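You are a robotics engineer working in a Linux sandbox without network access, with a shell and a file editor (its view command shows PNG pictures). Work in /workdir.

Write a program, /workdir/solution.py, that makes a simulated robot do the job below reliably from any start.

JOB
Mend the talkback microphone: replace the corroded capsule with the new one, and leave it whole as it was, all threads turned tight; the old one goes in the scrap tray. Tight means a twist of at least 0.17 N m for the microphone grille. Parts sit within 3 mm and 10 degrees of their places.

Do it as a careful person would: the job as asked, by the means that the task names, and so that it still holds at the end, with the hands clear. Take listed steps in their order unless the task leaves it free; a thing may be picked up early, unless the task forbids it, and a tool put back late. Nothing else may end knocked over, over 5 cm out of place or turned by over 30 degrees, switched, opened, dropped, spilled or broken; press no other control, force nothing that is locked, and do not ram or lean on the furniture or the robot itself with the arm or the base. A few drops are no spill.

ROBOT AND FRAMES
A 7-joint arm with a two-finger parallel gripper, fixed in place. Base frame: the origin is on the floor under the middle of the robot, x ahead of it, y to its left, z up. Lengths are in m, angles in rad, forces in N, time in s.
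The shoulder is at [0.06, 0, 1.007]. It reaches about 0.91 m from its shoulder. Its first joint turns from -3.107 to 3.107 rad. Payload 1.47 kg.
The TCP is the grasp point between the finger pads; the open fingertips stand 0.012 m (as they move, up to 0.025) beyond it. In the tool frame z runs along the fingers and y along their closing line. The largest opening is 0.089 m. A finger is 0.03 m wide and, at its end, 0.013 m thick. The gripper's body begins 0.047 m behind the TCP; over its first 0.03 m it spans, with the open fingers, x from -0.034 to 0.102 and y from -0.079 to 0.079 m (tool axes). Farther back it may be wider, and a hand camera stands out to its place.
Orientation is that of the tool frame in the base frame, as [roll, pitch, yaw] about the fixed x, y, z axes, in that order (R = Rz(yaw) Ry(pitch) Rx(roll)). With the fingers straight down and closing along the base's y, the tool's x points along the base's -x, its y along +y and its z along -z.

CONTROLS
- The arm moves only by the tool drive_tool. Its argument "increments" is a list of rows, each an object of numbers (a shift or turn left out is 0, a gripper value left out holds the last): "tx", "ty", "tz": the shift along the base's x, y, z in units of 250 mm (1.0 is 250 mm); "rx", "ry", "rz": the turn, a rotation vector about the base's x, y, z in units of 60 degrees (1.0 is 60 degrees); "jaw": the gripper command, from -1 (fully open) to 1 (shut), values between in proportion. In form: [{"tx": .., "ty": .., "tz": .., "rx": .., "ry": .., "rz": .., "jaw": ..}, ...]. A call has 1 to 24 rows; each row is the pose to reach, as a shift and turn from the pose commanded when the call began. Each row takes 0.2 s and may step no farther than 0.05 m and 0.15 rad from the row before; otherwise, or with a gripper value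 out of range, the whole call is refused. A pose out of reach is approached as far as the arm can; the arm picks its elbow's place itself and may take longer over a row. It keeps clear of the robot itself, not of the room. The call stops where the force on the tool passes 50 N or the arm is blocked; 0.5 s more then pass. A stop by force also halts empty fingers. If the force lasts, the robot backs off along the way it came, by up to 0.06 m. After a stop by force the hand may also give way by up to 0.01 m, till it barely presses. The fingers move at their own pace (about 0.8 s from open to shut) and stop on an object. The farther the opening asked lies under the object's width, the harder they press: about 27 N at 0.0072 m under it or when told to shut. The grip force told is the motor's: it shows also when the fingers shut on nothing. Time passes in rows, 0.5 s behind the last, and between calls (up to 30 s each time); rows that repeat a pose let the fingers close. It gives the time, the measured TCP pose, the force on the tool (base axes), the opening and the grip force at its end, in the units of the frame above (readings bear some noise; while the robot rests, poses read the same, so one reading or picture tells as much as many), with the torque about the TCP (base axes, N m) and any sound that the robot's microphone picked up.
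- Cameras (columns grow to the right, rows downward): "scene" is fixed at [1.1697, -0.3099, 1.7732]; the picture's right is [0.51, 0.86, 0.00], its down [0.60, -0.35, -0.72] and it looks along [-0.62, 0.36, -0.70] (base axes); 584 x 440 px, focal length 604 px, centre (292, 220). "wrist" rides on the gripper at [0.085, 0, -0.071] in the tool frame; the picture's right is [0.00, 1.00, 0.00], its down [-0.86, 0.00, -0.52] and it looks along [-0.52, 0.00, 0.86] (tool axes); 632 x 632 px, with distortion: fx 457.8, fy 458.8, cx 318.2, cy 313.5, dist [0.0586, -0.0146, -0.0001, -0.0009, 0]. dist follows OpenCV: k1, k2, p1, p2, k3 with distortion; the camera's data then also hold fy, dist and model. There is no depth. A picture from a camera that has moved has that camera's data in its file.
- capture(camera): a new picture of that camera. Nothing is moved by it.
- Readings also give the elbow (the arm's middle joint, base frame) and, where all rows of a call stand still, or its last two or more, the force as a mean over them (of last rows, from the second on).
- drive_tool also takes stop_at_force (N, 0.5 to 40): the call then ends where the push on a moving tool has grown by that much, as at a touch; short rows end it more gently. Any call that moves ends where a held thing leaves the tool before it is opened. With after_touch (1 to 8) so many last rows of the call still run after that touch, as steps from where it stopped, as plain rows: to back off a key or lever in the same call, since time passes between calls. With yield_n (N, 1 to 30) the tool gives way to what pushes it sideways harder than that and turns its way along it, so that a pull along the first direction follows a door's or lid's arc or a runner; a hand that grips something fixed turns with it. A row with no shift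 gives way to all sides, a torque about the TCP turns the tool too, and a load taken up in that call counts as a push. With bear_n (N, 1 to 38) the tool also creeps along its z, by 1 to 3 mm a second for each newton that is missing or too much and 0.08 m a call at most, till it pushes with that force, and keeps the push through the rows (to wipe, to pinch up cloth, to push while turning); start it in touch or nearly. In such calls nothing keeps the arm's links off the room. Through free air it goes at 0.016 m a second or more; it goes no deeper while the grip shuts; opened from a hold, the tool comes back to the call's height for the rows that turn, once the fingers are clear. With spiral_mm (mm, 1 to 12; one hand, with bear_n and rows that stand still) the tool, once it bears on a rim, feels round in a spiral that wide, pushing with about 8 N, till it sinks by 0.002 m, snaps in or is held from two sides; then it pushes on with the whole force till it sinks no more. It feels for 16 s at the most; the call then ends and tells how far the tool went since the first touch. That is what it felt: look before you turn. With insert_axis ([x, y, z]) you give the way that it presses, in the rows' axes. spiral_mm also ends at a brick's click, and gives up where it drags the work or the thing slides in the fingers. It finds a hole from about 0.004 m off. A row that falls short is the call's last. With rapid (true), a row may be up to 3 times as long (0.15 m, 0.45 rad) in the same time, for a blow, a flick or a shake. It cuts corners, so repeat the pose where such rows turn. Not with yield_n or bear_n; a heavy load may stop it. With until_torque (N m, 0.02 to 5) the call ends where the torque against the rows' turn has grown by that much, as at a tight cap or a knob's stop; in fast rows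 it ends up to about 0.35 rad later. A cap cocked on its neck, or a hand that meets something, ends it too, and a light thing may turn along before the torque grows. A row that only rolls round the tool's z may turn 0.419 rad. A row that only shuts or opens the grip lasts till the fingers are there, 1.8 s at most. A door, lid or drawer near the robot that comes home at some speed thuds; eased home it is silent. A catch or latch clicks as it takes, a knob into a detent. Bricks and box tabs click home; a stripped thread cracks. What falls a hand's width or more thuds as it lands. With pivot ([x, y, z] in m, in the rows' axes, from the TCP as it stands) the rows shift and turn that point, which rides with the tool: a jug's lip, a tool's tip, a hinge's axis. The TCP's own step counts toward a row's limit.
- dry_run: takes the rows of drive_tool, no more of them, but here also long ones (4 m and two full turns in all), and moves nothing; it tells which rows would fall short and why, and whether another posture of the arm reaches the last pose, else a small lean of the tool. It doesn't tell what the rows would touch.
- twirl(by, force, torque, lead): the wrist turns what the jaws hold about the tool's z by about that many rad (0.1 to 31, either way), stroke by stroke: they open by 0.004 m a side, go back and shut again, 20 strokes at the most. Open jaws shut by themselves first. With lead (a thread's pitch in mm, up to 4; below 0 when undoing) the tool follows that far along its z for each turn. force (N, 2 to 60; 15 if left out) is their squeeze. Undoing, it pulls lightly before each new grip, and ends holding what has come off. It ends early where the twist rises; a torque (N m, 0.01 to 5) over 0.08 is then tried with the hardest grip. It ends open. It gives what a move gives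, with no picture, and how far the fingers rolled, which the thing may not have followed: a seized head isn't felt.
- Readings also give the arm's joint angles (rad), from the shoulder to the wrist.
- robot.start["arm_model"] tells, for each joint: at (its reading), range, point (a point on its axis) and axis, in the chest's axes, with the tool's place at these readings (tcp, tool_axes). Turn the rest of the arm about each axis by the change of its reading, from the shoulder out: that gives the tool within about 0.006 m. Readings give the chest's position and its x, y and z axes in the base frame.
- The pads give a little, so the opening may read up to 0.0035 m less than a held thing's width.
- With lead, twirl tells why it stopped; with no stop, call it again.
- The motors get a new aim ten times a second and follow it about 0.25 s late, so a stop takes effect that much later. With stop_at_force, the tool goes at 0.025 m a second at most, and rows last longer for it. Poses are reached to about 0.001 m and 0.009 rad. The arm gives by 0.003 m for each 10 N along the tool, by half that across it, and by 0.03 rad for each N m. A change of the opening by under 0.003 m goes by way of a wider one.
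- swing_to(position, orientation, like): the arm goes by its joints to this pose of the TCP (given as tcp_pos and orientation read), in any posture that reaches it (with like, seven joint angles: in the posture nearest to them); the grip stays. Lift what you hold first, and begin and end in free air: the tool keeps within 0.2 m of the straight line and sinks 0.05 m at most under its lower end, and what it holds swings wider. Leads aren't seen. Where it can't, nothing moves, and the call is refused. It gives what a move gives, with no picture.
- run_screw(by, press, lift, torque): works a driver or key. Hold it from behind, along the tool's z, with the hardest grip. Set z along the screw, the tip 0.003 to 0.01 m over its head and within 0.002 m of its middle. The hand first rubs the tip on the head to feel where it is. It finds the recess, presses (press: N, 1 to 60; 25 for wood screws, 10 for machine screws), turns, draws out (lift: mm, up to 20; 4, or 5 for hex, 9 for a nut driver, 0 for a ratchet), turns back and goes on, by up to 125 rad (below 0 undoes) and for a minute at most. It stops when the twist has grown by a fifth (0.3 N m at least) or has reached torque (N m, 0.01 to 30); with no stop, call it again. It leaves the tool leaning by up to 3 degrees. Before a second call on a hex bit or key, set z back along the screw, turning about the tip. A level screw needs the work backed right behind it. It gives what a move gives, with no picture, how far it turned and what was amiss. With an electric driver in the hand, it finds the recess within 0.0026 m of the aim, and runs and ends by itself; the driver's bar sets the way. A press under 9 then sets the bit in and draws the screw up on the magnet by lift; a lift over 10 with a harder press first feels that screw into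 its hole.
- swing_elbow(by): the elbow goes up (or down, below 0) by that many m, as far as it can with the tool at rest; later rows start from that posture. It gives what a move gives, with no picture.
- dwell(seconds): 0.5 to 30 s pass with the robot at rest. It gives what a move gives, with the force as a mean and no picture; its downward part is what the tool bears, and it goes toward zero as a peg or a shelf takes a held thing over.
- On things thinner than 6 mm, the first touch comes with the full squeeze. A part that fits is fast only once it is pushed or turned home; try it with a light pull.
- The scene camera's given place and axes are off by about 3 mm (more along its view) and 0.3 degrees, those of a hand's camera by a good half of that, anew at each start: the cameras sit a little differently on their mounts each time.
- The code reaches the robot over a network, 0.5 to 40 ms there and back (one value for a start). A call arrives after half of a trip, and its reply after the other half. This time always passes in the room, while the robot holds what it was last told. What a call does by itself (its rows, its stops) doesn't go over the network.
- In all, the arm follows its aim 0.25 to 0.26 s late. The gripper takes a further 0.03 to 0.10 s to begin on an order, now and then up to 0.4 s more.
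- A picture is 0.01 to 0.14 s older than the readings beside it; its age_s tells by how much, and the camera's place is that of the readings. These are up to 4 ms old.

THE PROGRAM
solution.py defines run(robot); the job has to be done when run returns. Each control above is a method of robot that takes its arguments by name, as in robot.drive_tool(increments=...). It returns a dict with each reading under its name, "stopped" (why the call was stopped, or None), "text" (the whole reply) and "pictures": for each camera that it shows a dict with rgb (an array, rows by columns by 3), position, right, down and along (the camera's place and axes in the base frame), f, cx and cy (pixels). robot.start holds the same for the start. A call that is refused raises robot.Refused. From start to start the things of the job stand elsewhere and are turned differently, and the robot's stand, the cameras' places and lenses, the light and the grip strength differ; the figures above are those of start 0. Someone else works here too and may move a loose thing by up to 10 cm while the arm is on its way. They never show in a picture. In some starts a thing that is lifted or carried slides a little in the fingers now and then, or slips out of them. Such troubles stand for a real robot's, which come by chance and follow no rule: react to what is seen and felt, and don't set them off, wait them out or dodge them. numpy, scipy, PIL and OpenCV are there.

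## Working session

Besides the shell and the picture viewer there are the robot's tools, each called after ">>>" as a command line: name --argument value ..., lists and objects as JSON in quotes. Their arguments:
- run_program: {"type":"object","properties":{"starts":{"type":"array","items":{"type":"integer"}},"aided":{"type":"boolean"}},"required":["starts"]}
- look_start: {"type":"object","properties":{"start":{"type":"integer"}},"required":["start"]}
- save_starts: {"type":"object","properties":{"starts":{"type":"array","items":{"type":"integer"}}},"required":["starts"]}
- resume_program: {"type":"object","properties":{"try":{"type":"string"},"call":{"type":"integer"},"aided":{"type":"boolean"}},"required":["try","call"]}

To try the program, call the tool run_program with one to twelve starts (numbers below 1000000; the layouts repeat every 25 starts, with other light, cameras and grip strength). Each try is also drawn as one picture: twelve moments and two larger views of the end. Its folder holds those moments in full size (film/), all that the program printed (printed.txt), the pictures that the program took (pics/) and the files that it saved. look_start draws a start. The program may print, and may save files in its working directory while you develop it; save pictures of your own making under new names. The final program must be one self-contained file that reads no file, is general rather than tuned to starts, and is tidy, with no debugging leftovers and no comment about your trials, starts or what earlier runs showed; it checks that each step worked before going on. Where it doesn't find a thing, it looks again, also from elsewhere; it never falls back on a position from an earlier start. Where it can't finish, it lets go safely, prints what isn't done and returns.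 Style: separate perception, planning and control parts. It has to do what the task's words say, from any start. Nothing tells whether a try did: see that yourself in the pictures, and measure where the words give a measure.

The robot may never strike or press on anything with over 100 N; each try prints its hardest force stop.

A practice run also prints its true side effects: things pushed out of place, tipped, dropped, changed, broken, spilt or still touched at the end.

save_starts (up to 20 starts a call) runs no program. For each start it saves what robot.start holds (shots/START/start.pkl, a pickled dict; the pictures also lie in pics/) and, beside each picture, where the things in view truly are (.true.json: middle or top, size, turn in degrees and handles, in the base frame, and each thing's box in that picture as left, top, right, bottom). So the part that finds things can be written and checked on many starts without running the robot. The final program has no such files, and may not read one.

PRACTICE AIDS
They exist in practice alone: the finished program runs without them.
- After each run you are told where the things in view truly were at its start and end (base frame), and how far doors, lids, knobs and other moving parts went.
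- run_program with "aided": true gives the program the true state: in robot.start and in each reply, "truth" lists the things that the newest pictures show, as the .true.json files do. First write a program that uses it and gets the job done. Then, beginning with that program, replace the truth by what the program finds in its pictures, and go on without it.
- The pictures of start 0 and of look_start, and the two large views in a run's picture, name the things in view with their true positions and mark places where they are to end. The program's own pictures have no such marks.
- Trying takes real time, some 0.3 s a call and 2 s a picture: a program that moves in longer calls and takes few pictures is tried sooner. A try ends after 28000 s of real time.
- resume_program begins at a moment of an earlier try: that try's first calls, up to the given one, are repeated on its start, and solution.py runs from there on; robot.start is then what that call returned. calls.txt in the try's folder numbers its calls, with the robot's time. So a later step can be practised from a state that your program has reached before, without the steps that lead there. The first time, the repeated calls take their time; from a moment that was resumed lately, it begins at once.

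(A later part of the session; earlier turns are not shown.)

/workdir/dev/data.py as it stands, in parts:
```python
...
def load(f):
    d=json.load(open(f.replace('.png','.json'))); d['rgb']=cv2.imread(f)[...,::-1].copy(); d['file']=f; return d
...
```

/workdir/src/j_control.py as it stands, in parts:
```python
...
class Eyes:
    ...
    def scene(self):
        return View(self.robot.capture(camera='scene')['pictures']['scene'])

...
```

```bash
cd /workdir && cat src/i_plan.py
```

```text
# --------------------------------------------------------------------------
# Planning
# --------------------------------------------------------------------------

ROLL_MARGIN = 0.5
APPROACH = 0.045
HEADINGS = np.radians(np.arange(0, 360, 10))
SWINGS = turn(HEADINGS[:, None] * UP)


def hand_pose(point, heading, lean=0.0):
    """Fingers down, the camera looking along `heading`; a lean tips the fingers that way."""
    return Pose(np.array(point, float), turn(heading * UP) @ turn([0, -lean, 0]) @ np.diag([-1.0, 1.0, -1.0]))


def heading_of(tool):
    return bearing(np.cross(tool.axes[:, 1], UP))


def lean_of(tool):
    return float(np.arctan2(tool.axis @ level(heading_of(tool)), -tool.axis[2]))


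def outward(point):
    return bearing(point - SHOULDER)


def roll_of(tool):
    """The heading as seen from the arm, 0 to 2 pi; the last joint's stop lies at both ends."""
    return (heading_of(tool) - outward(tool([0, 0, -WRIST_LENGTH]))) % (2 * np.pi)


def reach_left(tool):
    wrist = tool([0, 0, -WRIST_LENGTH]) - SHOULDER
    along = wrist @ tool.axis
    across = np.linalg.norm(wrist - along * tool.axis)
    return ARM_LENGTH - np.hypot(along, across - WRIST_OFFSET)


def hand_boxes(opening):
    """Boxes (lowest and highest corner, in the tool's frame) that hold the hand; the fingers come first."""
    half = opening / 2
    tip = 0.025 - 0.013 * (opening / FULL_OPENING) ** 2
    return np.array([[[-0.015, half, -0.02], [0.015, half + 0.014, tip]],
                     [[-0.015, -half - 0.014, -0.02], [0.015, -half, tip]],
                     [[-0.018, half, -0.047], [0.018, half + 0.035, -0.015]],
                     [[-0.018, -half - 0.035, -0.047], [0.018, -half, -0.015]],
                     [[-0.034, -0.079, -0.077], [0.102, 0.079, -0.047]],
                     [[-0.045, -0.06, -0.13], [0.115, 0.06, -0.077]],
                     [[-0.06, -0.06, -0.30], [0.06, 0.06, -0.13]]])


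def corners_of(boxes):
    picks = np.array(list(itertools.product((0, 1), repeat=3)))
    return boxes[:, picks, np.arange(3)]


def finger_mask(view, tool, opening):
    """The pixels that the fingers cover."""
    mask = np.zeros(view.shade.shape, np.uint8)
    for corners in corners_of(hand_boxes(opening)[:4]):
        cv2.fillConvexPoly(mask, cv2.convexHull(view.project(tool(corners)).astype(np.int32)), 1)
    return cv2.dilate(mask, np.ones((15, 15))) > 0


def lattice(low, high, step=0.01):
    sides = [np.linspace(a, b, int(np.ceil((b - a) / step)) + 1) for a, b in zip(low, high)]
    return np.stack(np.meshgrid(*sides), -1).reshape(-1, 3)


def microphone_shape(foot):
    """Points on the bare microphone."""
    rings = [(BASE_TOP, radius) for radius in (0.035, 0.05, BASE_RADIUS)]
    rings += [(z, 0.02) for z in np.arange(BASE_TOP, GRILLE_FOOT, 0.01)]
    rings += [(SOCKET_TOP, radius) for radius in (0.006, NECK_RADIUS)]
    return np.concatenate([at_height(foot, z) + radius * level(np.arange(24) * np.pi / 12) for z, radius in rings])


def block_shape(block):
    return np.concatenate([at_height(block, BLOCK_TOP) + radius * level(HEADINGS) for radius in (0.012, 0.022, 0.032)])


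def card_shape(card):
    """Points on the card and in the wedge of its struts."""
    points = lattice([0, -0.075, 0], [0.11, 0.075, 0.09])
    return card(points[np.abs(points[:, 2] - 0.09 * (1 - np.abs(points[:, 0] / 0.055 - 1))) < 0.008])


def overhang_shape(card):
    """Points that wall off the air over the rear of the bench, where a lamp hangs."""
    return card(lattice([0.16, -0.2, 0.28], [0.22, 0.5, 0.5], 0.03))


def tray_shape(tray):
    half = np.array([*TRAY_SIZE, 0]) / 2
    points = lattice(-half, half, 0.007)
    return tray(points[(np.abs(points[:, :2]) > half[:2] - 0.001).any(1)] + (TRAY_RIM - BENCH) * UP)


class Room:
    """What the hand has to keep off: the bench, and things given as points on their surfaces."""

    def __init__(self, shapes, barred):
        self.points = np.concatenate([np.full((1, 3), 10.0), *shapes])
        self.barred = barred

    def clearance(self, tool, opening, cargo=None):
        """The least gap round the hand and, if given, round the points that it carries."""
        boxes = hand_boxes(opening)
        if cargo is not None:
            boxes = np.concatenate([boxes, [[cargo.min(0), cargo.max(0)]]])
        local = tool.inverse()(self.points)[:, None]
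        gaps = np.maximum(np.maximum(boxes[:, 0] - local, local - boxes[:, 1]), 0)
        return np.sqrt((gaps ** 2).sum(2).min())

    def cost(self, tool, opening):
        """How awkward it is to have the hand here; infinite where it can't be."""
        reach, roll = reach_left(tool), roll_of(tool)
        if reach < 0.004 or not ROLL_MARGIN - 0.01 < roll < 2 * np.pi - ROLL_MARGIN + 0.01:
            return np.inf
        if any(flat_distance(tool.origin, other.origin) < 0.02 and abs(tool.origin[2] - other.origin[2]) < 0.06
               and np.abs(tool.axes - other.axes).max() < 0.3 for other in self.barred):
            return np.inf
        heights = tool(corners_of(hand_boxes(opening)))[..., 2].min(1) - BENCH
        gap = min(self.clearance(tool, opening), heights[4:].min())
        if gap < 0.004 or heights.min() < 0.002:
            return np.inf
        return 100 * max(0.02 - gap, 0) + 40 * max(0.03 - reach, 0) + abs(lean_of(tool))


class World:
    """What is known of the bench and of the things on it."""

    def __init__(self):
        self.foot = self.socket = self.tray = self.card = self.block = self.bench = None
        self.grille = Part('grille', GRILLE, grille_edges, mesh_map, GRILLE_FOOT)
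        self.old = Part('corroded capsule', CAPSULE, old_capsule_edges, brown_map, CAPSULE_FOOT)
        self.new = Part('new capsule', CAPSULE, new_capsule_edges, blue_map, CAPSULE_FOOT)
        self.parts = (self.grille, self.old, self.new)
        self.barred = []

    def room(self, without=None):
        things = ((microphone_shape, self.foot), (tray_shape, self.tray), (block_shape, self.block),
                  (card_shape, self.card), (overhang_shape, self.card))
        shapes = [shape(place) for shape, place in things if place is not None]
        shapes += [part.pose(part.solid.skin()) for part in self.parts if part.pose and part is not without]
        return Room(shapes, self.barred)

    def mounted(self, part):
        """Whether the part sits on top of the microphone, fast or not."""
        return bool(part.pose) and flat_distance(part.waist, self.foot) < 0.02 and part.waist[2] > SOCKET_TOP

    @property
    def threaded(self):
        """Whether the grille's collar is down on its thread."""
        return self.mounted(self.grille) and self.grille.pose.origin[2] < THREAD_START + 0.0025

    def scrapped(self, part):
        if not (part.pose and self.tray):
            return False
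        x, y, z = np.abs(self.tray.inverse()(part.waist))
        return x < TRAY_SIZE[0] / 2 - 0.004 and y < TRAY_SIZE[1] / 2 - 0.004 and z < 0.045

    def move_microphone(self, foot):
        shift = at_height(foot, BENCH) - self.foot
        for part in filter(self.mounted, self.parts):
            part.pose = part.pose.shifted(shift)
        self.socket = self.socket and self.socket.shifted(shift)
        self.foot = self.foot + shift

    def rest_spots(self, without):
        things = [part.pose.origin for part in self.parts if part.pose and part is not without]
        things += [] if self.block is None else [self.block]
        things += [] if self.tray is None else [self.tray.origin]
        return rest_spots(self.bench, things, self.foot)


def turning_cost(start, goal):
    return 0.05 * abs(roll_of(goal) - roll_of(start))


def cheapest(options, room, opening, start, least=np.inf):
    """The best of these (extra cost, tool pose) and its whole cost; no pose if none is cheaper than `least`."""
    best = None
    for cost, tool in options:
        if cost < least:
            cost += turning_cost(start, tool)
        if cost < least:
            cost += room.cost(tool, opening)
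            if cost < least:
                best, least = tool, cost
    return least, best


def grasps(part, room, opening):
    """(cost, tool pose) of the ways to take a part by its waist, the fingers closing square to its axis."""
    tilt = part.pose.tilt
    if tilt < 0.2:
        ways = itertools.product(HEADINGS, (0, -0.2, -0.4, -0.6))
    elif tilt > np.pi - 0.2:
        ways = itertools.product(HEADINGS, (0, -0.4, -0.8))
    else:
        ways = itertools.product(bearing(part.pose.axis) + np.array([0, np.pi]), np.arange(-11, 6) / 10)
    fingers = corners_of(hand_boxes(part.solid.width)[:2])
    options = []
    for heading, lean in ways:
        tool = hand_pose(part.waist, heading, lean)
        tool = tool.shifted(-0.010 * tool.axis)
        floor = part.pose(part.solid.skin())[:, 2].min()
        tool = tool.shifted(max(floor + 0.004 - tool(fingers)[..., 2].min(), 0) * UP)
        if reach_left(tool.shifted(APPROACH * UP)) > 0.004:
            options.append((room.cost(tool, opening), tool))
    return sorted((option for option in options if option[0] < np.inf), key=lambda option: option[0])


def placements(solid, held, spot, tilt):
    """Tool poses that rest a held part on the spot with its axis at this tilt."""
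    slant = np.arctan2(-held.axis[0], -held.axis[2])
    for lean in {round(wrap(slant - tilt), 4), round(wrap(slant + tilt), 4)}:
        if abs(lean) < 1.15:
            tool = (solid.resting(hand_pose(spot, 0, lean) * held, spot) * held.inverse()).shifted(-spot)
            yield from (Pose(spot, swing) * tool for swing in SWINGS)


def plan_transfer(part, room, opening, goals, start):
    """The cheapest grasp, and the tool pose in which the part is then at one of its goals; or None.

    `goals(held)` yields (extra cost, tool pose) for a part that sits as `held` in the tool's frame.
    """
    best, least = None, np.inf
    for cost, grasp in grasps(part, room, opening):
        if cost >= least:
            break
        cost += turning_cost(start, grasp)
        more, goal = cheapest(goals(grasp.inverse() * part.pose), room, opening, grasp, least - cost)
        if goal:
            best, least = (grasp, goal), cost + more
    return best


def plan_look(point, distance, room, opening, start, headings):
    """A tool pose whose camera sees the point from `distance` before the fingers, or None."""
    options = []
    for short, lean, heading in itertools.product((0, 0.04), (0, -0.2, 0.2, -0.4, 0.4, -0.6), headings):
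        tool = hand_pose(point - short * level(heading), heading, lean)
        options.append((10 * short, tool.shifted(-distance * tool.axis)))
    return cheapest(options, room, opening, start)[1]


def plan_hover(over, room, opening, cargo):
    """A pose near `over` from which the camera sees past the held part to where it is to go."""
    ahead = over.shifted(0.033 * level(heading_of(over)))
    for lean in (0, 0.15, -0.15, 0.3, -0.3):
        tool = ahead.turned(-lean * ahead.axes[:, 1], over.origin)
        if reach_left(tool) > 0.004 and room.clearance(tool, opening, cargo) > 0.004:
            return tool
    return over


def within_reach(point):
    return 0.3 < flat_distance(point, SHOULDER) < 0.78


def plan_overview(point, start):
    """A high pose, short of the point, from which the camera sees the bench round it."""
    away = outward(point)
    place = at_height(SHOULDER, BENCH + 0.34) + np.clip(flat_distance(point, SHOULDER) - 0.1, 0.33, 0.52) * level(away)
    return hand_pose(place, away + (ROLL_MARGIN if roll_of(start) < np.pi else -ROLL_MARGIN))


def rest_spots(bench, things, microphone, count=12):
    """Bare places on the bench for a loose part: near the microphone, far from edges and other things."""
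    cells = (slice(None, None, 3),) * 2
    points, room, inland = bench.plan.points[cells], bench.room[cells], bench.inland[cells]
    way = np.linalg.norm(points - microphone, axis=2)
    crowd = np.min([np.linalg.norm((points - thing)[..., :2], axis=2) for thing in things] + [way], 0)
    stretch = np.linalg.norm((points - SHOULDER)[..., :2], axis=2)
    cost = (way + 3 * np.maximum(0.045 - room, 0) + 1.5 * np.maximum(0.12 - inland, 0)
            + 3 * np.maximum(0.105 - crowd, 0) + 3 * np.maximum(stretch - 0.66, 0))
    cost[(room < 0.028) | (crowd < 0.075) | (way < 0.095) | (stretch > 0.71) | (stretch < 0.33)] = np.inf
    spots = []
    while len(spots) < count and cost.min() < np.inf:
        best = np.unravel_index(cost.argmin(), cost.shape)
        spots.append((10 * cost[best], points[best]))
        cost[np.linalg.norm(points - points[best], axis=2) < 0.03] = np.inf
    return [(cost - spots[0][0], spot) for cost, spot in spots]


def glide(start, goal, spin, step):
    """Poses from start to goal, a row apart, on an arc round the shoulder; the heading changes by `spin`."""
    rest = Rotation.from_matrix((turn(spin * UP) @ start.axes).T @ goal.axes).as_rotvec()
    sweep = wrap(outward(goal.origin) - outward(start.origin))
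    radii = [flat_distance(pose.origin, SHOULDER) for pose in (start, goal)]
    length = np.linalg.norm([sweep * max(radii), radii[1] - radii[0], goal.origin[2] - start.origin[2]])
    count = max(1, int(np.ceil(max(length / step, np.hypot(abs(spin) + abs(rest[2]), np.hypot(*rest[:2])) / 0.12))))
    poses = []
    for t in np.arange(1, count + 1) / count:
        place = SHOULDER + (radii[0] + t * (radii[1] - radii[0])) * level(outward(start.origin) + t * sweep)
        poses.append(Pose(at_height(place, start.origin[2] + t * (goal.origin[2] - start.origin[2])),
                          turn(t * spin * UP) @ start.axes @ turn(t * rest)))
    return poses


def plan_routes(start, roll, goal, room, opening, cargo, step):
    """Ways to the goal, the best first: (poses up and across, poses down).  `roll` is the start's.

    Each goes no higher than it takes to clear things; the later ones draw the arm in for the crossing.
    """
    wrists = [outward(pose([0, 0, -WRIST_LENGTH])) for pose in (start, goal)]
    spin = roll_of(goal) - roll + wrap(wrists[1] - wrists[0])
    hull = corners_of(hand_boxes(opening)).reshape(-1, 3)
    if cargo is not None:
        hull = np.concatenate([hull, cargo])
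    ends = min(room.clearance(pose, opening, cargo) for pose in (start, goal))
    near = flat_distance(start.origin, goal.origin) < 0.02 and abs(spin) < 0.2
    makeshifts = []
    for inward in (0, 0.04, 0.08, 0.14):
        for rise in np.arange(0, 0.2, 0.01):
            height = max(start.origin[2], goal.origin[2]) + rise
            first, second = (Pose(at_height(pose.origin - inward * level(outward(pose.origin)), height), pose.axes)
                             for pose in (start, goal))
            up, across, down = glide(start, first, 0, step), glide(first, second, spin, step), glide(second, goal, 0, 0.005)
            gap = min(room.clearance(pose, opening, cargo) for pose in across)
            low = min(pose(hull)[:, 2].min() for pose in across) - BENCH
            squeeze = min(room.clearance(pose, opening, cargo) for pose in glide(start, first, 0, 0.01) + down[::2])
            shortfalls = [min(0.012, ends if near else 1) - gap, 0 if near else 0.035 - low, min(0.004, ends) - squeeze,
                          min(0.003, reach_left(start)) - min(map(reach_left, up + across + down[::3]))]
            fault = np.maximum(shortfalls, 0).sum()
            if fault < 1e-4:
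                yield up + across, down
                break
            makeshifts.append((fault, (up + across, down)))
    yield from (route for fault, route in sorted(makeshifts, key=lambda item: item[0])[:2] if fault < 0.008)
```

```bash
cd /workdir && cat src/j_control.py
```

```text
# --------------------------------------------------------------------------
# Control
# --------------------------------------------------------------------------

class Trouble(Exception):
    """A step didn't work as it should."""


class Dropped(Trouble):
    """The held part has left the fingers."""


def row(shift=(0, 0, 0), vector=(0, 0, 0)):
    values = [*(np.asarray(shift) / 0.25), *(np.asarray(vector) / (np.pi / 3))]
    return dict(zip(('tx', 'ty', 'tz', 'rx', 'ry', 'rz'), map(float, values)))


def rows_through(start, poses):
    """Rows for these poses; a turn that goes on past half a circle keeps its direction."""
    rows, last = [], np.zeros(3)
    for pose in poses:
        vector = Rotation.from_matrix(pose.axes @ start.axes.T).as_rotvec()
        if np.linalg.norm(vector - last) > np.pi:
            vector = vector - 2 * np.pi * unit(vector)
        rows.append(row(pose.origin - start.origin, vector))
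        last = vector
    return rows


class Arm:
    """Moves, grips and feels."""

    def __init__(self, robot):
        self.robot = robot
        self.reading = robot.start
        self.carrying = False
        self.heard = ''

    @property
    def tool(self):
        return Pose(np.array(self.reading['tcp_pos'], float),
                    Rotation.from_euler('xyz', self.reading['orientation']).as_matrix())

    @property
    def opening(self):
        return self.reading['gripper_width']

    @property
    def roll(self):
        """The tool's roll, on that side of the last joint's stop where the joint really is."""
        by_joint = np.pi - self.reading['joint angles'][6]
        return by_joint + wrap(roll_of(self.tool) - by_joint)

    def call(self, control, **arguments):
        """Run a control; returns why it stopped early, if it did."""
        try:
            self.reading = getattr(self.robot, control)(**arguments)
        except self.robot.Refused as refusal:
            raise Trouble(f'a move was refused: {refusal}')
        self.heard += ' ' + str(self.reading.get('heard', ''))
        stopped = self.reading['stopped']
        if self.carrying and (self.opening < 0.012 or 'left the tool' in (stopped or '')):
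            self.carrying = False
            raise Dropped('the part slipped out of the fingers')
        return stopped

    def drive(self, rows, **options):
        return self.call('drive_tool', increments=rows, **options)

    def can_follow(self, poses):
        """Whether the joints allow this way."""
        rows = rows_through(self.tool, poses)[::-(len(poses) // 24 + 1)][::-1]
        try:
            return 'fall short' not in self.robot.dry_run(increments=rows)['text']
        except self.robot.Refused as e:
            print('DRY REFUSED', e)
            return True

    def follow(self, poses, **options):
        """Go through these poses; returns why the arm stopped on the way, if it did."""
        start = self.tool
        for first in range(0, len(poses), 22):
            leg = poses[first:first + 22]
            stopped = self.drive(rows_through(start, leg), **options)
            if stopped:
                return stopped
            start = leg[-1]
        return None

    def settle(self, goal, point=np.zeros(3), within=0.0006):
        """Work the tool to the goal till `point` (in the tool's frame) is sideways within that of its place."""
        for _ in range(10):
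            tool = self.tool
            miss = goal(point) - tool(point)
            vector = Rotation.from_matrix(goal.axes @ tool.axes.T).as_rotvec()
            if np.hypot(*miss[:2]) < within and abs(miss[2]) < 0.0012 and np.linalg.norm(vector) < 0.012:
                return
            if np.linalg.norm(miss) > 0.003 or np.linalg.norm(vector) > 0.03:
                stopped = self.follow(glide(tool, goal, 0, 0.01))
            else:
                stopped = self.drive([row(0.6 * (goal.origin - tool.origin), 0.6 * vector)])
            if stopped:
                raise Trouble(f'the arm was stopped: {stopped}')
        if np.linalg.norm(goal(point) - self.tool(point)) > 0.004:
            raise Trouble('the arm does not get to its place')

    def feel(self, shift, force, step):
        """Shift the tool till it meets this force; tells whether it did."""
        count = max(1, int(np.ceil(np.linalg.norm(shift) / step)))
        tool = self.tool
        return bool(self.follow([tool.shifted(shift * k / count) for k in range(1, count + 1)], stop_at_force=force))

    def open_to(self, width):
        self.carrying = False
        self.drive([{'jaw': float(np.clip(1 - 2 * width / FULL_OPENING, -1, 1))}])

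    def shut_on(self, width):
        """Shut the fingers; tells whether they hold something of this width."""
        self.drive([{'jaw': 1.0}])
        return width - 0.006 < self.opening < width + 0.004

    def wait_still(self):
        for _ in range(6):
            before = self.tool
            self.call('dwell', seconds=0.5)
            probe = [0.085, 0, 0.1]
            if np.linalg.norm(self.tool(probe) - before(probe)) < 0.0003:
                return

    def wrench(self, count=4):
        """The mean force and torque on the resting tool."""
        samples = []
        for _ in range(count):
            self.call('dwell', seconds=0.5)
            samples.append([self.reading['force'], self.reading['wrist_torque']])
        return np.mean(samples, 0)

    def twist(self, angle, press, step, **options):
        """Turn about the vertical (positive: anticlockwise from above), pressing down with that force."""
        if press:
            options['bear_n'] = press
        count = int(np.ceil(abs(angle) / step))
        for first in range(0, count, 24):
            stopped = self.drive([row(vector=angle * k / count * UP) for k in range(1, min(24, count - first) + 1)],
                                 **options)
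            if stopped:
                return stopped
        return None

    def press(self, force, **options):
        return self.drive([row()] * 3, bear_n=force, **options)


class Eyes:
    """Takes pictures.  The wrist camera's place is reckoned from the tool's, so that both agree."""

    def __init__(self, robot, arm):
        self.robot, self.arm = robot, arm
        self.mount = arm.tool.inverse()(robot.start['pictures']['wrist']['position'])
        self.calibration = Calibration()

    def scene(self):
        return View(self.robot.capture(camera='scene')['pictures']['scene'])

    def wrist(self):
        self.arm.wait_still()
        picture = self.robot.capture(camera='wrist')['pictures']['wrist']
        return View(dict(picture, position=self.arm.tool(self.mount)), self.calibration.error)



class Hand:
    """Takes the tool about the room, and parts from place to place."""

    def __init__(self, robot, world):
        self.arm = Arm(robot)
        self.eyes = Eyes(robot, self.arm)
        self.world = world
        self.part = self.held = None

    @property
    def cargo(self):
        return self.part and self.held(self.part.solid.skin())

    def bar(self, goal, reason):
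        """Keep later plans away from a pose that the arm can't get to."""
        self.world.barred.append(goal)
        return Trouble(reason)

    def go(self, goal):
        """Travel to the goal; the way down is felt."""
        arm = self.arm
        routes = plan_routes(arm.tool, arm.roll, goal, self.world.room(), arm.opening, self.cargo,
                             0.02 if self.part else 0.03)
        route = next((route for route in routes if arm.can_follow(route[0] + route[1])), None)
        if not route:
            raise self.bar(goal, 'there is no clear way')
        stopped = arm.follow(route[0]) or arm.follow(route[1], stop_at_force=8)
        if stopped:
            raise self.bar(goal, f'the arm was stopped: {stopped}')

    def look(self, point, distance, headings=HEADINGS):
        """A wrist picture of the point, taken from `distance` before the fingers."""
        goal = plan_look(point, distance, self.world.room(), self.arm.opening, self.arm.tool, headings)
        if goal is None:
            raise Trouble('there is no place to look from')
        self.go(goal)
        return self.eyes.wrist()

    def reach_down(self, grasp):
        """Lower the open fingers round a part."""
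        arm = self.arm
        arm.settle(Pose(at_height(grasp.origin, arm.tool.origin[2]), grasp.axes), within=0.002)
        if arm.feel(grasp.origin - arm.tool.origin, 6, 0.005):
            raise self.bar(grasp, 'the fingers met something')
        arm.settle(grasp)

    def close_on(self, part):
        """Grip the part that stands between the fingers."""
        if not self.arm.shut_on(part.solid.width):
            raise Trouble(f'the fingers missed the {part.name}')
        self.take_over(part)

    def take_over(self, part):
        """From now on the gripped part goes with the tool, squared up between the pads."""
        seen = self.arm.tool.inverse() * part.pose
        waist = seen(part.solid.waist * UP)
        square = seen.turned(np.cross(seen.axis, unit(seen.axis * [1, 0, 1])), waist)
        self.part, self.held = part, square.shifted([0, -waist[1], 0])
        self.arm.carrying = True
        part.pose = None

    def lift(self, height):
        """Raise the tool straight up, feeling for anything that holds it back."""
        if self.arm.feel(height * UP, 9, 0.005):
            raise Trouble('something holds the hand back')

    def let_go(self, gap=0.018):
        """Open the fingers round the held part, which stays where it is."""
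        part, pose = self.part, self.arm.tool * self.held
        self.arm.open_to(part.solid.width + gap)
        part.pose, part.last_seen = pose, pose.origin
        self.part = self.held = None

    def set_down(self, goal):
        """Lower the held part till it stands, let go and rise."""
        arm = self.arm
        self.go(goal.shifted(0.025 * UP))
        arm.settle(goal.shifted(0.015 * UP), within=0.001)
        if not arm.feel(-0.025 * UP, 3, 0.002):
            raise self.bar(goal, 'there is nothing to stand the part on')
        self.let_go()
        self.lift(0.05)

    def lose(self):
        self.part.last_seen = self.arm.tool.origin
        self.part = self.held = None

    def back_off(self):
        """After trouble: let go of what is fixed, and rise clear."""
        arm = self.arm
        if not self.part and arm.opening < 0.07:
            arm.open_to(arm.opening + 0.015)
        rise = np.clip(BENCH + 0.19 - arm.tool.origin[2], 0, 0.06)
        if rise > 0.002:
            arm.feel(rise * UP, 12, 0.005)


class Scout:
    """Takes the camera to things, and writes what it finds into the world."""

    def __init__(self, hand, world):
        self.hand, self.eyes, self.world = hand, hand.eyes, world
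        self.lookalikes = []

    def overview(self, point):
        self.hand.go(plan_overview(point, self.hand.arm.tool))
        return self.eyes.wrist()

    def pictures(self, looks):
        """The pictures of those looks that the arm can take."""
        for look in looks:
            try:
                yield look()
            except Dropped:
                raise
            except Trouble:
                self.hand.back_off()

    def outlooks(self, near):
        """Pictures of the bench round a point: from short of it, from all sides, then to its left and right."""
        sides = [partial(self.hand.look, at_height(near, BENCH), 0.26, [outward(near) + np.pi * k / 4])
                 for k in (3, 5, 7, 1)]
        wider = [partial(self.overview, SHOULDER + turn(0.5 * k * UP) @ (near - SHOULDER)) for k in (1, -1, 2)]
        return self.pictures([partial(self.overview, near)] + sides + wider)

    def base_in(self, view, near):
        found = [foot for foot, score in find_bases(view, near, 0.4) if score > 0.52 and within_reach(foot)
                 and all(flat_distance(foot, other) > 0.03 for other in self.lookalikes)]
        return found[0] if found else None

    def find_microphone(self):
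        """The microphone's foot: sought where the scene camera shows a base or a tray, then all round."""
        scene = self.eyes.scene()
        guesses = [foot for foot, score in find_bases(scene, SHOULDER, 0.85) if score > 0.25]
        guesses += [tray.origin for tray, _ in find_trays(scene, SHOULDER, 0.85)[:2]]
        guesses += [SHOULDER + 0.55 * level(0.45 * k) for k in (0, 1, -1, 2, -2, 3, -3, 4, -4)]
        for guess in filter(within_reach, guesses):
            view = self.overview(guess)
            foot = self.base_in(view, guess)
            if foot is not None and flat_distance(foot, guess) > 0.04:
                view = self.overview(foot)
                foot = self.base_in(view, foot)
            if foot is not None:
                return foot, view
        raise Trouble('the microphone is nowhere to be seen')

    def survey(self):
        """Find the microphone and what stands round it."""
        world, arm = self.world, self.hand.arm
        world.foot, view = self.find_microphone()
        for part in (world.grille, world.old):
            part.pose = Pose.along(at_height(world.foot, part.home))
        world.new.last_seen = world.foot
        bench = BenchMap(view, world.foot, finger_mask(view, arm.tool, arm.opening))
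        for view in itertools.islice(itertools.chain([view], self.outlooks(world.foot)), 6):
            world.card = world.card or find_card(view, world.foot)
            world.tray = world.tray or self.tray_in(view, world.foot)
            if world.block is None:
                found = [pose for pose, score in find_part(view, world.new, world.foot, 0.35) if score > SURE]
                world.block = found[0](CAPSULE.waist * UP) if found else None
            if world.card and world.tray and world.block is not None:
                break
        if world.block is not None:
            world.new.pose = Pose.along(at_height(world.block, BLOCK_FOOT))
        self.calibrate()
        world.bench = bench

    def calibrate(self):
        """Measure the microphone's base from two opposite sides, which shows how the camera sits."""
        sightings = []
        for roll in (np.pi + ROLL_MARGIN + 0.02, ROLL_MARGIN + 0.02):
            view = self.over_microphone(outward(self.world.foot) + roll + np.array([0, 0.2, 0.4]))
            sightings.append((view, measure_base(view, self.world.foot)))
        if any(point is None for _, point in sightings) or flat_distance(sightings[0][1], sightings[1][1]) > 0.012:
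            raise Trouble('the microphone does not stand still')
        self.world.move_microphone(self.eyes.calibration.learn(sightings, BASE_TOP, 0.0004))
        view.correct(self.eyes.calibration.error)
        if not self.on_microphone(view, self.world.grille):
            self.lookalikes.append(self.world.foot)
            raise Trouble('what looked like the microphone has no grille')

    def sight_microphone(self, view):
        """Measure the microphone in this picture; if it has been moved, find it anew and say no."""
        world = self.world
        top = measure_base(view, world.foot)
        if top is not None:
            world.move_microphone(view.on_level(view.project(top), BASE_TOP))
            return True
        for view in self.outlooks(world.foot):
            foot = self.base_in(view, world.foot)
            if foot is not None and flat_distance(foot, world.foot) < 0.2:
                world.move_microphone(foot)
                return False
        raise Trouble('the microphone is nowhere to be seen')

    def over_microphone(self, headings=HEADINGS):
        """A close picture of the microphone, which is measured in it."""
        for _ in range(3):
            view = self.hand.look(at_height(self.world.foot, GRILLE_TOP), 0.035, headings)
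            if self.sight_microphone(view):
                return view
        raise Trouble('the microphone does not show clearly')

    def on_microphone(self, view, part):
        """Whether the picture shows the part on top of the microphone; if so, its pose is noted."""
        pose, score = fit_mounted(view, part, self.world.foot)
        rivals = [fit_mounted(view, other, self.world.foot)[1] for other in self.world.parts
                  if other is not part and self.world.mounted(other) and other.solid is part.solid]
        if score < 0.85 or rivals:
            return False
        part.pose = pose
        return True

    def sight_socket(self, view):
        socket = measure_socket(view, self.world.foot)
        if socket:
            self.world.socket = Pose(view.on_level(view.project(socket.origin), SOCKET_TOP), socket.axes)
        return socket

    def measure_socket(self):
        """Measure the empty socket from two sides."""
        sightings, first = [], self.hand.arm.roll
        for roll in (first, first + np.pi * (1 if first < np.pi else -1)):
            view = self.over_microphone(outward(self.world.foot) + roll + np.array([0, 0.3, -0.3, 0.6, -0.6]))
            socket = self.sight_socket(view)
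            if socket:
                sightings.append((view, socket.origin))
        if not sightings:
            raise Trouble('the socket does not show')
        if len(sightings) == 2 and flat_distance(sightings[0][1], sightings[1][1]) < 0.006:
            self.world.socket.origin = self.eyes.calibration.learn(sightings, SOCKET_TOP, 0.001)

    @staticmethod
    def tray_in(view, near):
        found = [tray for tray, misfit in find_trays(view, near, 0.35) if misfit < 0.025]
        return found[0] if found else None

    def find_tray(self):
        """Look at the tray from above, wherever it stands now."""
        world = self.world
        for _ in range(3):
            near = world.tray.origin if world.tray else world.foot
            close = [self.hand.look(near, 0.19)] if world.tray else []
            trays = (self.tray_in(view, near) for view in itertools.chain(close, self.outlooks(near)))
            world.tray = next(filter(None, trays), None)
            if not world.tray:
                break
            if flat_distance(world.tray.origin, near) < 0.03:
                return
        raise Trouble('the scrap tray is nowhere to be seen')

    def measure_new(self):
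        """Measure the standing new capsule, going round it till its red dots show."""
        part = self.world.new
        sides = outward(part.waist) + np.array([0, np.pi, np.pi / 2, -np.pi / 2])[:, None] + np.arange(-7, 8) / 10
        for view in self.pictures([partial(self.hand.look, part.waist, 0.055, side) for side in sides]):
            pose, dotted = measure_capsule(view, part.pose, upright=True) or (None, False)
            if not pose:
                break
            part.pose = pose
            if dotted:
                return
        part.last_seen, part.pose = part.waist, None
        raise Trouble('the new capsule does not show clearly')

    def confirm(self, part):
        """Check in a picture from here that the part is where it was, and measure it again."""
        view, world, before = self.eyes.wrist(), self.world, part.pose
        part.last_seen = part.waist
        if world.mounted(part):
            if not self.sight_microphone(view):
                raise Trouble('the microphone has been moved')
        if part is world.new and before.tilt < 0.2:
            part.pose = (measure_capsule(view, before, upright=True) or [None])[0]
        elif world.mounted(part):
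            part.pose = part.pose if self.on_microphone(view, part) else None
        else:
            part.pose = fit_again(view, part)
        if not part.pose or np.linalg.norm(part.waist - part.last_seen) > 0.018:
            raise Trouble(f'the {part.name} is not where it was')

    def inspect(self, part, near):
        """Whether close pictures from two sides show the part near this point; if so, its pose is noted."""
        point = at_height(near, BENCH + 0.02)
        views = [self.hand.look(point, 0.1)]
        first = heading_of(self.hand.arm.tool)
        views.append(self.hand.look(point, 0.1, [h for h in HEADINGS if 1.0 < abs(wrap(h - first)) < 2.2]))
        found = find_part(views[1], part, near, 0.08)
        pose, score = fit_resting(views, part, found[0][0](part.solid.waist * UP) if found else near)
        if score > 1.0:
            part.pose = pose
        return score > 1.0

    def search(self, part):
        """Find a part whose place isn't known."""
        world, dismissed = self.world, []
        self.hand.arm.open_to(FULL_OPENING)
        if flat_distance(part.last_seen, world.foot) < 0.06 and self.on_microphone(self.over_microphone(), part):
            return
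        for view in self.outlooks(part.last_seen):
            for pose, score in find_part(view, part, part.last_seen, 0.45):
                near = pose(part.solid.waist * UP)
                if score < 0.9 or any(flat_distance(near, other) < 0.02 for other in dismissed):
                    continue
                dismissed.append(near)
                if flat_distance(near, SHOULDER) < 0.88 and self.inspect(part, near):
                    return
        raise Trouble(f'the {part.name} is nowhere to be seen')
```

```bash
cd /workdir && cat src/k_job.py; cat dev/hook.py; cat build.py; cat dev/tr.sh; cat dev/P.py
```

```text
# --------------------------------------------------------------------------
# The job
# --------------------------------------------------------------------------

STROKE = 2 * (np.pi - ROLL_MARGIN) - 0.1
STEADYING_PRESS = 6
TIGHT = 0.24
ATTEMPTS = 6


class Job:
    """Does whichever step is due, judged by the state of things, till none is left."""

    def __init__(self, robot):
        self.world = World()
        self.hand = Hand(robot, self.world)
        self.scout = Scout(self.hand, self.world)
        self.arm = self.hand.arm
        self.capsule_home = self.tight = self.jammed = False

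    def due(self):
        """The steps that can be done now, the most pressing first, with the part that each is about."""
        world = self.world
        grille, old, new = world.parts
        if not world.bench:
            return [(self.survey, None)]
        if self.hand.part:
            return [(self.put_aside, self.hand.part)]
        steps = [(self.scout.search, part) for part in world.parts if not part.pose]
        if world.mounted(grille) and (self.jammed or not (self.capsule_home and world.threaded)):
            steps.append((self.take_off, grille))
        if old.pose and not world.scrapped(old) and not (world.mounted(old) and world.mounted(grille)):
            steps.append((self.scrap, old))
        if new.pose and not (self.capsule_home or world.mounted(grille) or world.mounted(old)):
            steps.append((self.plug_in, new) if new.pose.tilt < 0.2 else (self.stand_up, new))
        if self.capsule_home and grille.pose and not world.mounted(grille):
            steps.append((self.put_on, grille) if grille.pose.tilt < 0.2 else (self.stand_up, grille))
        if self.capsule_home and world.threaded and not (self.tight or self.jammed):
            steps.append((self.screw_tight, grille))
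        return steps

    def run(self):
        attempts = Counter()
        while steps := [step for step in self.due() if attempts[step] < ATTEMPTS]:
            action, part = steps[0]
            attempts[action, part] += 1
            try:
                action(part)
            except Trouble as trouble:
                self.recover(trouble)
            if self.capsule_home and 'pop' in self.arm.heard:
                self.capsule_home = self.tight = False
        self.finish()

    def recover(self, trouble):
        print(f'Trouble: {trouble}')
        if self.hand.part and not self.arm.carrying:
            self.hand.lose()
        try:
            self.hand.back_off()
        except Dropped as drop:
            self.recover(drop)
        except Trouble as more:
            print(f'Trouble: {more}')

    def finish(self):
        """Empty the hand, rise clear and tell what isn't done."""
        try:
            if self.hand.part:
                self.arm.feel((BENCH - self.arm.tool.origin[2]) * UP, 3, 0.003)
                self.hand.let_go()
            self.hand.back_off()
            self.arm.feel(0.03 * UP, 12, 0.005)
        except Trouble as trouble:
            self.recover(trouble)
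        for done, task in ((self.world.scrapped(self.world.old), 'the corroded capsule is not in the scrap tray'),
                           (self.capsule_home, 'the new capsule is not fitted'),
                           (self.tight, 'the grille is not screwed on tight')):
            if not done:
                print(f'Not done: {task}.')

    def survey(self, _):
        self.arm.open_to(FULL_OPENING)
        self.scout.survey()

    # Taking and putting down.

    def fetch(self, part, goals):
        """Take the part so that it can be brought to one of the goals; returns the tool's pose there."""
        opening = part.solid.width + 0.022
        plan = plan_transfer(part, self.world.room(part), opening, goals, self.arm.tool)
        if not plan:
            raise Trouble(f'there is no way to take the {part.name}')
        grasp, goal = plan
        planned = part.waist
        self.arm.open_to(opening)
        self.hand.go(grasp.shifted(APPROACH * UP))
        self.scout.confirm(part)
        self.hand.reach_down(grasp.shifted(part.waist - planned))
        self.hand.close_on(part)
        self.pull_clear()
        return goal

    def pull_clear(self):
        """Lift the gripped part straight up; where the microphone comes along, set it back."""
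        start = self.arm.tool
        held_back = self.arm.feel(0.012 * UP, 20, 0.002)
        if held_back or self.arm.wrench(2)[0][2] < -3.5:
            self.arm.follow(glide(self.arm.tool, start, 0, 0.002))
            self.hand.let_go()
            raise Trouble('the part does not come free')
        self.hand.lift(0.04)

    def resting_places(self, part, tilt=0.0):
        """Goals that rest the part on a bare piece of the bench."""
        spots = self.world.rest_spots(part)
        return lambda held: ((cost, tool) for cost, spot in spots for tool in placements(part.solid, held, spot, tilt))

    def put_down(self, goals):
        """Put the held part down at the best of these goals, and check that it stays."""
        part = self.hand.part
        goal = cheapest(goals(self.hand.held), self.world.room(), part.solid.width + 0.018, self.arm.tool)[1]
        if not goal:
            raise Trouble(f'there is no place for the {part.name}')
        self.hand.set_down(goal)
        self.scout.confirm(part)

    def put_aside(self, part):
        upright, lying = self.resting_places(part), self.resting_places(part, part.solid.lying_tilt)
        self.put_down(lambda held: itertools.chain(upright(held), ((cost + 20, tool) for cost, tool in lying(held))))

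    def stand_up(self, part):
        self.fetch(part, self.resting_places(part))
        self.put_aside(part)

    # The steps of the repair.

    def grip_grille(self, roll):
        """Grip the grille where it sits on the microphone, the last joint at this roll."""
        arm, world = self.arm, self.world
        grasp = hand_pose(at_height(world.foot, THREAD_START + GRILLE.waist + 0.007), outward(world.foot) + roll)
        arm.open_to(GRILLE.width + 0.014)
        if arm.tool.origin[2] > grasp.origin[2] + 0.02:
            self.hand.go(grasp.shifted(APPROACH * UP))
            self.hand.reach_down(grasp)
        else:
            arm.twist(roll - arm.roll, 0, 0.4)
            arm.settle(grasp)
        if not arm.shut_on(GRILLE.width):
            raise Trouble('the fingers missed the grille')

    def take_off(self, grille):
        """Unscrew the grille and stand it on the bench."""
        arm, world = self.arm, self.world
        self.tight = False
        if world.threaded:
            self.scout.over_microphone()
            for _ in range(int(np.ceil((THREAD_ANGLE + 1.5) / STROKE))):
                self.grip_grille(ROLL_MARGIN + 0.05)
                arm.press(STEADYING_PRESS)
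                stopped = arm.twist(STROKE, STEADYING_PRESS, 0.4)
                if stopped:
                    raise Trouble(f'the grille does not turn: {stopped}')
            arm.drive([row(0.002 * UP)])
            grille.pose = Pose.along(at_height(world.foot, THREAD_START))
            self.hand.take_over(grille)
            self.pull_clear()
        else:
            self.fetch(grille, self.resting_places(grille))
        self.jammed = False
        self.put_aside(grille)

    def scrap(self, old):
        """Pull the corroded capsule out, or pick it up, and lay it in the tray."""
        world, tilt = self.world, old.pose.tilt

        def in_tray(held):
            return ((0, tool) for tool in placements(CAPSULE, held, at_height(world.tray.origin, TRAY_FLOOR), tilt))

        if not world.tray:
            self.scout.find_tray()
        self.fetch(old, in_tray)
        self.scout.find_tray()
        self.put_down(in_tray)

    def plug_in(self, new):
        """Push the new capsule home, red dot over red dot."""
        arm, hand, world = self.arm, self.hand, self.world

        def home(held):
            return world.socket.shifted(-PIN_LENGTH * UP) * held.inverse()

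        if not world.mounted(new):
            self.scout.measure_socket()
        self.scout.measure_new()
        self.fetch(new, lambda held: [(0, home(held))])
        for attempt in range(4):
            view = self.hover(lambda: home(hand.held).shifted((PIN_LENGTH + 0.015) * UP))
            if not self.scout.sight_socket(view):
                continue
            self.measure_held(view)
            hand.go(home(hand.held).shifted((PIN_LENGTH + 0.008) * UP))
            self.measure_held(hand.eyes.wrist())
            if self.push_home(home(hand.held), feel_round=attempt > 0):
                break
            hand.lift(0.02)
        else:
            raise Trouble('the new capsule does not go home')
        hand.let_go()
        hand.lift(0.05)
        self.scout.confirm(new)
        if new.pose.origin[2] > CAPSULE_FOOT + 0.002:
            raise Trouble('the new capsule stands too high')
        self.capsule_home = True

    def hover(self, over):
        """Bring the held part next to `over()`, and measure the microphone from there; returns the picture."""
        hand = self.hand
        for _ in range(3):
            hand.go(plan_hover(over(), self.world.room(), self.arm.opening, hand.cargo))
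            view = hand.eyes.wrist()
            if self.scout.sight_microphone(view):
                return view
        raise Trouble('the microphone does not show clearly')

    def measure_held(self, view):
        hand, tool = self.hand, self.arm.tool
        if hand.part is self.world.grille:
            hand.held = measure_held(view, hand.part, tool, hand.held) or hand.held
        elif found := measure_capsule(view, tool * hand.held):
            hand.held = tool.inverse() * found[0]

    def push_home(self, home, feel_round):
        """Push the held capsule's pins into the socket; tells whether it snapped in."""
        arm = self.arm
        arm.heard = ''
        arm.settle(home.shifted((PIN_LENGTH + 0.002) * UP), self.hand.held.origin, 0.0005)
        arm.feel(-(PIN_LENGTH + 0.008) * UP, 14, 0.001)
        if 'snap' not in arm.heard and feel_round:
            arm.press(12, spiral_mm=3, insert_axis=[0, 0, -1])
        snapped = arm.heard.rfind('snap') > arm.heard.rfind('pop')
        arm.heard = ''
        return snapped

    def put_on(self, grille):
        """Lower the grille over the capsule till it rests on the start of its thread."""
        arm, hand, world = self.arm, self.hand, self.world

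        def seats(held):
            return ((0, tool) for tool in placements(GRILLE, held, at_height(world.foot, THREAD_START), 0))

        def seat():
            part = Pose.along(at_height(world.foot, THREAD_START))
            pose = planned * hand.held
            upright = planned.turned(np.cross(pose.axis, UP), pose.origin)
            return upright.shifted(part.origin - pose.origin)

        planned = self.fetch(grille, seats)
        clear = CAPSULE_FOOT + CAPSULE_LENGTH - THREAD_START
        for _ in range(3):
            self.measure_held(self.hover(lambda: seat().shifted((clear + 0.018) * UP)))
            hand.go(seat().shifted((clear + 0.012) * UP))
            if self.lower_collar(seat(), clear):
                break
            hand.lift(clear + 0.01)
        else:
            raise Trouble('the grille does not go down to its thread')
        hand.let_go(0.014)
        hand.lift(0.05)
        self.scout.confirm(grille)

    def lower_collar(self, seat, clear):
        """Feel the held grille down past the capsule and the neck; tells whether it reached the thread."""
        arm = self.arm
        for height, below in ((clear + 0.003, 0.011), (0.011, -0.006)):
            arm.settle(seat.shifted(height * UP), self.hand.held.origin, 0.0005)
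            if arm.feel((below - height) * UP, 3, 0.001 if below < 0 else 0.002):
                break
        return arm.tool.origin[2] < seat.origin[2] + 0.0025

    def screw_tight(self, grille):
        """Run the grille down its thread, tighten it, and check that it sits flush."""
        arm = self.arm
        for _ in range(int(np.ceil(THREAD_ANGLE / STROKE)) + 2):
            self.grip_grille(2 * np.pi - ROLL_MARGIN - 0.05)
            arm.press(STEADYING_PRESS)
            if arm.twist(-STROKE, STEADYING_PRESS, 0.14, until_torque=0.15) and self.nip_up():
                break
        else:
            self.jammed = True
            raise Trouble('the grille does not take its thread')
        arm.open_to(GRILLE.width + 0.02)
        self.hand.lift(0.055)
        self.scout.confirm(grille)
        if grille.pose.origin[2] > GRILLE_FOOT + 0.0018:
            self.jammed = True
            raise Trouble('the grille is tight but not flush')
        self.tight = True

    def nip_up(self):
        """Turn on in small steps till the twist is that of a tight thread; tells whether it got there."""
        for _ in range(12):
            if self.arm.roll < 0.3:
                break
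            self.arm.twist(-0.05, STEADYING_PRESS, 0.025)
            if self.arm.wrench()[1][2] > TIGHT:
                return True
        return False


def run(robot):
    Job(robot).run()


# ---- DEV HOOK ----
import time as _t, pickle as _pk, traceback as _tb
_LOG = open('trace.txt', 'w', buffering=1); _REC = []; _S = dict(truth={}, job=None)
_NAME = {'grille': 'microphone grille', 'new capsule': 'new capsule', 'corroded capsule': 'corroded capsule'}
np.set_printoptions(precision=1, suppress=True, linewidth=200)
def _log(*a): print(*a, file=_LOG)
def _mid(part, p): return p((.0302 if part.solid is GRILLE else .0205) * UP)
def _err(part, p):
    t = _S['truth'].get(_NAME[part.name])
    if p is None: return 'None'
    s = 'at %s tilt %.1f' % (np.round(p.origin * 1000), np.degrees(p.tilt))
    if t: s += ' err %s tilt* %s dyaw %.0f' % (1000 * (_mid(part, p) - t['centre']), t.get('tilt'), np.degrees(wrap(bearing(p.axes[:, 0]) - np.radians(t['yaw'] - 90))))
    return s
class _Spy:
    def __init__(s, r): s.r = r; s.start = r.start; s.Refused = r.Refused
    def __getattr__(s, n):
        def f(**kw):
            out = getattr(s.r, n)(**kw)
            if n == 'capture':
                a = _S['job'].arm; _S['truth'] = {t['name']: t for t in out.get('truth') or []}
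                _REC.append(dict(label=_S.get('step'), cam=kw['camera'], pos=a.tool.origin, ori=a.reading['orientation'], width=a.opening, truth=out.get('truth'), error=_S['job'].hand.eyes.calibration.error))
                _pk.dump(_REC, open('log.pkl', 'wb')); _log('   pic', len(_REC) + 1)
            elif n == 'dry_run':
                if 'fall short' in out['text']: _log('   dry', out['text'][:300])
            elif n != 'dwell' or out.get('heard') or out['stopped']:
                tool = Pose(np.array(out['tcp_pos']), Rotation.from_euler('xyz', out['orientation']).as_matrix())
                _log('   %.0f' % out['time'], n, len(kw.get('increments', [])), {k: v for k, v in kw.items() if k != 'increments'} or '', np.round(tool.origin * 1000, 1), 'roll %.2f lean %.2f' % (roll_of(tool), lean_of(tool)), 'F', out['force'], 'Tz', out['wrist_torque'][2], 'w', out['gripper_width'], np.array(out['joint angles'][:6]) if len(kw.get('increments', [])) > 3 else '', out.get('heard') or '', (out['stopped'] or '')[:75])
            return out
        return f
def _wrap(cls, name, after=None, top=False):
    f = getattr(cls, name)
    def g(self, *a, **k):
        _log(('== ' if top else ' > ') + name, *[x.name for x in a if isinstance(x, Part)])
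        if top: _S['step'] = name; _S.setdefault('steps', []).append(name)
        try: r = f(self, *a, **k)
        except Trouble as e:
            _log(' ! ', name, e); raise
        if after: _log(' < ' + name, after(self, r, *a))
        return r
    g.__name__ = name; setattr(cls, name, g)
for _n in ('survey', 'take_off', 'scrap', 'plug_in', 'put_on', 'screw_tight', 'stand_up'): _wrap(Job, _n, top=True)
_wrap(Scout, 'search', lambda s, r, p: _err(p, p.pose), top=True)
_wrap(Scout, 'confirm', lambda s, r, p: _err(p, p.pose))
_wrap(Scout, 'inspect', lambda s, r, p, n: _err(p, p.pose))
_wrap(Scout, 'measure_new', lambda s, r: _err(s.world.new, s.world.new.pose))
def _foot(s, r, *a):
    t = _S['truth'].get('talkback microphone'); w = s.world
    return '%s %s' % (np.round(w.foot[:2] * 1000, 1), '' if not t else 'err %s' % (1000 * (w.foot - t['centre'])[:2])) + (' sock %s %.1f' % (1000 * (w.socket.origin - w.foot)[:2], np.degrees(bearing(w.socket.axes[:, 0]))) if w.socket else '') + ' cal %s' % (1000 * s.eyes.calibration.error)
for _n in ('sight_microphone', 'calibrate', 'measure_socket', 'sight_socket'): _wrap(Scout, _n, _foot)
_wrap(Job, 'measure_held', lambda s, r, v: 'held %s %s ' % (1000 * s.hand.held.origin, 100 * s.hand.held.axis) + _err(s.hand.part, s.arm.tool * s.hand.held))
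_wrench = Arm.wrench
def _w(s, *a):
    r = _wrench(s, *a); _log('   wrench', r[0], '%.3f' % r[1][2]); _S['T'] = r[1][2]; return r
Arm.wrench = _w
#EXTRA
def run(robot):
    t0 = _t.process_time(); spy = _Spy(robot); job = _S['job'] = Job(spy)
    try: job.run()
    except Exception: print(_tb.format_exc()[-900:])
    print(' '.join(s[:5] for s in _S['steps']), 'T %.2f' % _S.get('T', 0), 'sim %.0f cpu %.0f pics %d' % (job.arm.reading['time'], _t.process_time() - t0, len(_REC)))
import glob,sys
s=''.join(open(f).read() for f in sorted(glob.glob('/workdir/src/*.py')))
if len(sys.argv)>1:
    h=open('/workdir/dev/hook.py').read()
    if len(sys.argv)>2: h=h.replace('#EXTRA',open(sys.argv[2]).read())
    s+=h
compile(s,'solution.py','exec'); open('/workdir/solution.py','w').write(s); print(len(s.split('\n')),'lines')
#!/bin/bash
cut -c1-${W:-190} runs/$1/trace.txt | sed 's/drive_tool/dt/; s/stop_at_force/saf/; s/the force on the tool changed/force/'
import sys,glob; sys.path.insert(0,'dev')
from data import *
exec(open('src/a_head.py').read())
for f in sorted(glob.glob('src/[b-i]_*.py')): exec(compile(open(f).read(),f,'exec'))
np.set_printoptions(precision=2,suppress=True,linewidth=200)
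PG=Part('grille',GRILLE,grille_edges,mesh_map,GRILLE_FOOT); PN=Part('new',CAPSULE,new_capsule_edges,blue_map,CAPSULE_FOOT); PO=Part('old',CAPSULE,old_capsule_edges,brown_map,CAPSULE_FOOT)
NAME={'grille':'microphone grille','new':'new capsule','old':'corroded capsule'}
def mid(part,p): return p((.0302 if part is PG else .0205)*UP)
def tview(r): return View(r['pic'],r['error'] if r['cam']=='wrist' else np.zeros(6))
def ttool(r): return Pose(np.array(r['pos']),Rotation.from_euler('xyz',r['ori']).as_matrix())
def gam(x): return (255*(np.clip(x,0,255)/255.)**0.6).astype(np.uint8)
def draw(v,part,pose,im=None,col=(0,255,0)):
    im=gam(v.rgb) if im is None else im
    for q in v.project(pose(part.edges(v,pose).points)): cv2.circle(im,tuple(np.round(q).astype(int)),1,col,-1)
    return im
```

```bash
cd /workdir && ls runs | tr '\n' ' '; cat dev/data.py; cat dev/ed.py; python3 - <<'E'
import json,glob
t=json.load(open('shots/0/pics/000_scene.true.json')) if glob.glob('shots/0/pics/*scene.true.json') else None
print(glob.glob('shots/0/*'),glob.glob('shots/0/*/*'))
print(t)
E
```

```text
002_start1 004_start1 005_start1 006_start1 007_start1 008_start1 009_start1 010_start1 011_start1 012_start18 013_start0 013_start1 013_start10 013_start11 013_start13 013_start2 013_start3 013_start5 013_start6 013_start7 013_start8 013_start9 014_start7 015_start2 016_start0 016_start12 016_start18 016_start21 016_start22 016_start4 017_start0 017_start12 017_start18 017_start22 017_start4 018_start10 018_start14 018_start18 018_start19 018_start22 018_start4 import glob, pickle, json, numpy as np, cv2
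def load(f):
    d=json.load(open(f.replace('.png','.json'))); d['rgb']=cv2.imread(f)[...,::-1].copy(); d['file']=f; return d
def fix(r):
    from scipy.spatial.transform import Rotation as R
    if r['cam']=='wrist': r['pic']['position']=np.array(r['pos'])+R.from_euler('xyz',r['ori']).apply([.085,0,-.071])
def run(d, labels=None):
    fs=sorted(glob.glob(d+'/pics/*.png'))[2:]; log=pickle.load(open(d+'/log.pkl','rb')); out=[]
    for f,r in zip(fs,log):
        if labels is None or r['label'] in labels:
            r=dict(r); r['pic']=load(f); fix(r); r['T']={t['name']:t for t in r.get('truth') or []}; out.append(r)
    return out
def runs(pat, labels=None):
    for d in sorted(glob.glob('runs/'+pat)):
        yield d.split('/')[-1], run(d,labels)
def shots(n=40):
    for s in range(n):
        d=pickle.load(open(f'shots/{s}/start.pkl','rb'))
        T={t['name']:t for t in json.load(open(f'shots/{s}/pics/000_scene.true.json'))['things']}
        yield s,d,T
def tile(ims,cols,out='dev/s.png'):
    ims=list(ims); h=max(i.shape[0] for i in ims); w=max(i.shape[1] for i in ims); o=[]
    for i in ims:
        if i.ndim==2: i=np.dstack([i]*3)
        b=np.zeros((h,w,3),np.uint8); b[:i.shape[0],:i.shape[1]]=i; o.append(b)
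    while len(o)%cols: o.append(np.zeros_like(o[0]))
    cv2.imwrite(out,np.vstack([np.hstack(o[i:i+cols]) for i in range(0,len(o),cols)])[...,::-1])
def rec(d,k):
    """record of 'pic k' in trace.txt"""
    return run('runs/'+d)[k-2]
def tview(r): return View(r['pic'],r['error'] if r['cam']=='wrist' else np.zeros(6))
def sub(f,*pairs):
    p='/workdir/src/'+f; s=open(p).read()
    for a,b in zip(pairs[::2],pairs[1::2]):
        assert s.count(a)==1,(f,s.count(a),a)
        s=s.replace(a,b)
    open(p,'w').write(s)
def between(f,a,b,new):
    p='/workdir/src/'+f; s=open(p).read(); i=s.index(a); j=s.index(b,i+1) if b else len(s)
    open(p,'w').write(s[:i]+new+s[j:])
['shots/0/start.pkl', 'shots/0/pics'] ['shots/0/pics/000_wrist.true.json', 'shots/0/pics/000_scene.png', 'shots/0/pics/000_wrist.json', 'shots/0/pics/000_scene.json', 'shots/0/pics/000_scene.true.json', 'shots/0/pics/000_wrist.png']
{'time_s': 0.0, 'things': [{'name': 'talkback microphone', 'centre': [0.57, 0.253, 0.812], 'size': [0.124, 0.124, 0.105], 'yaw': -106.0, 'tilt': 0, 'foot_top_z': [0.76, 0.865], 'box': [352, 268, 411, 321]}, {'name': 'new capsule', 'centre': [0.547, 0.399, 0.786], 'size': [0.027, 0.027, 0.041], 'yaw': -32.0, 'tilt': 0, 'foot_top_z': [0.766, 0.807], 'box': [423, 246, 437, 264]}, {'name': 'microphone grille', 'centre': [0.57, 0.253, 0.884], 'size': [0.05, 0.05, 0.06], 'yaw': -106.0, 'tilt': 0, 'foot_top_z': [0.854, 0.915], 'box': [374, 244, 400, 276]}, {'name': 'talk scrap', 'top': [0.53, 0.109, 0.764], 'size': [0.084, 0.094], 'yaw': -88.0}]}
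```

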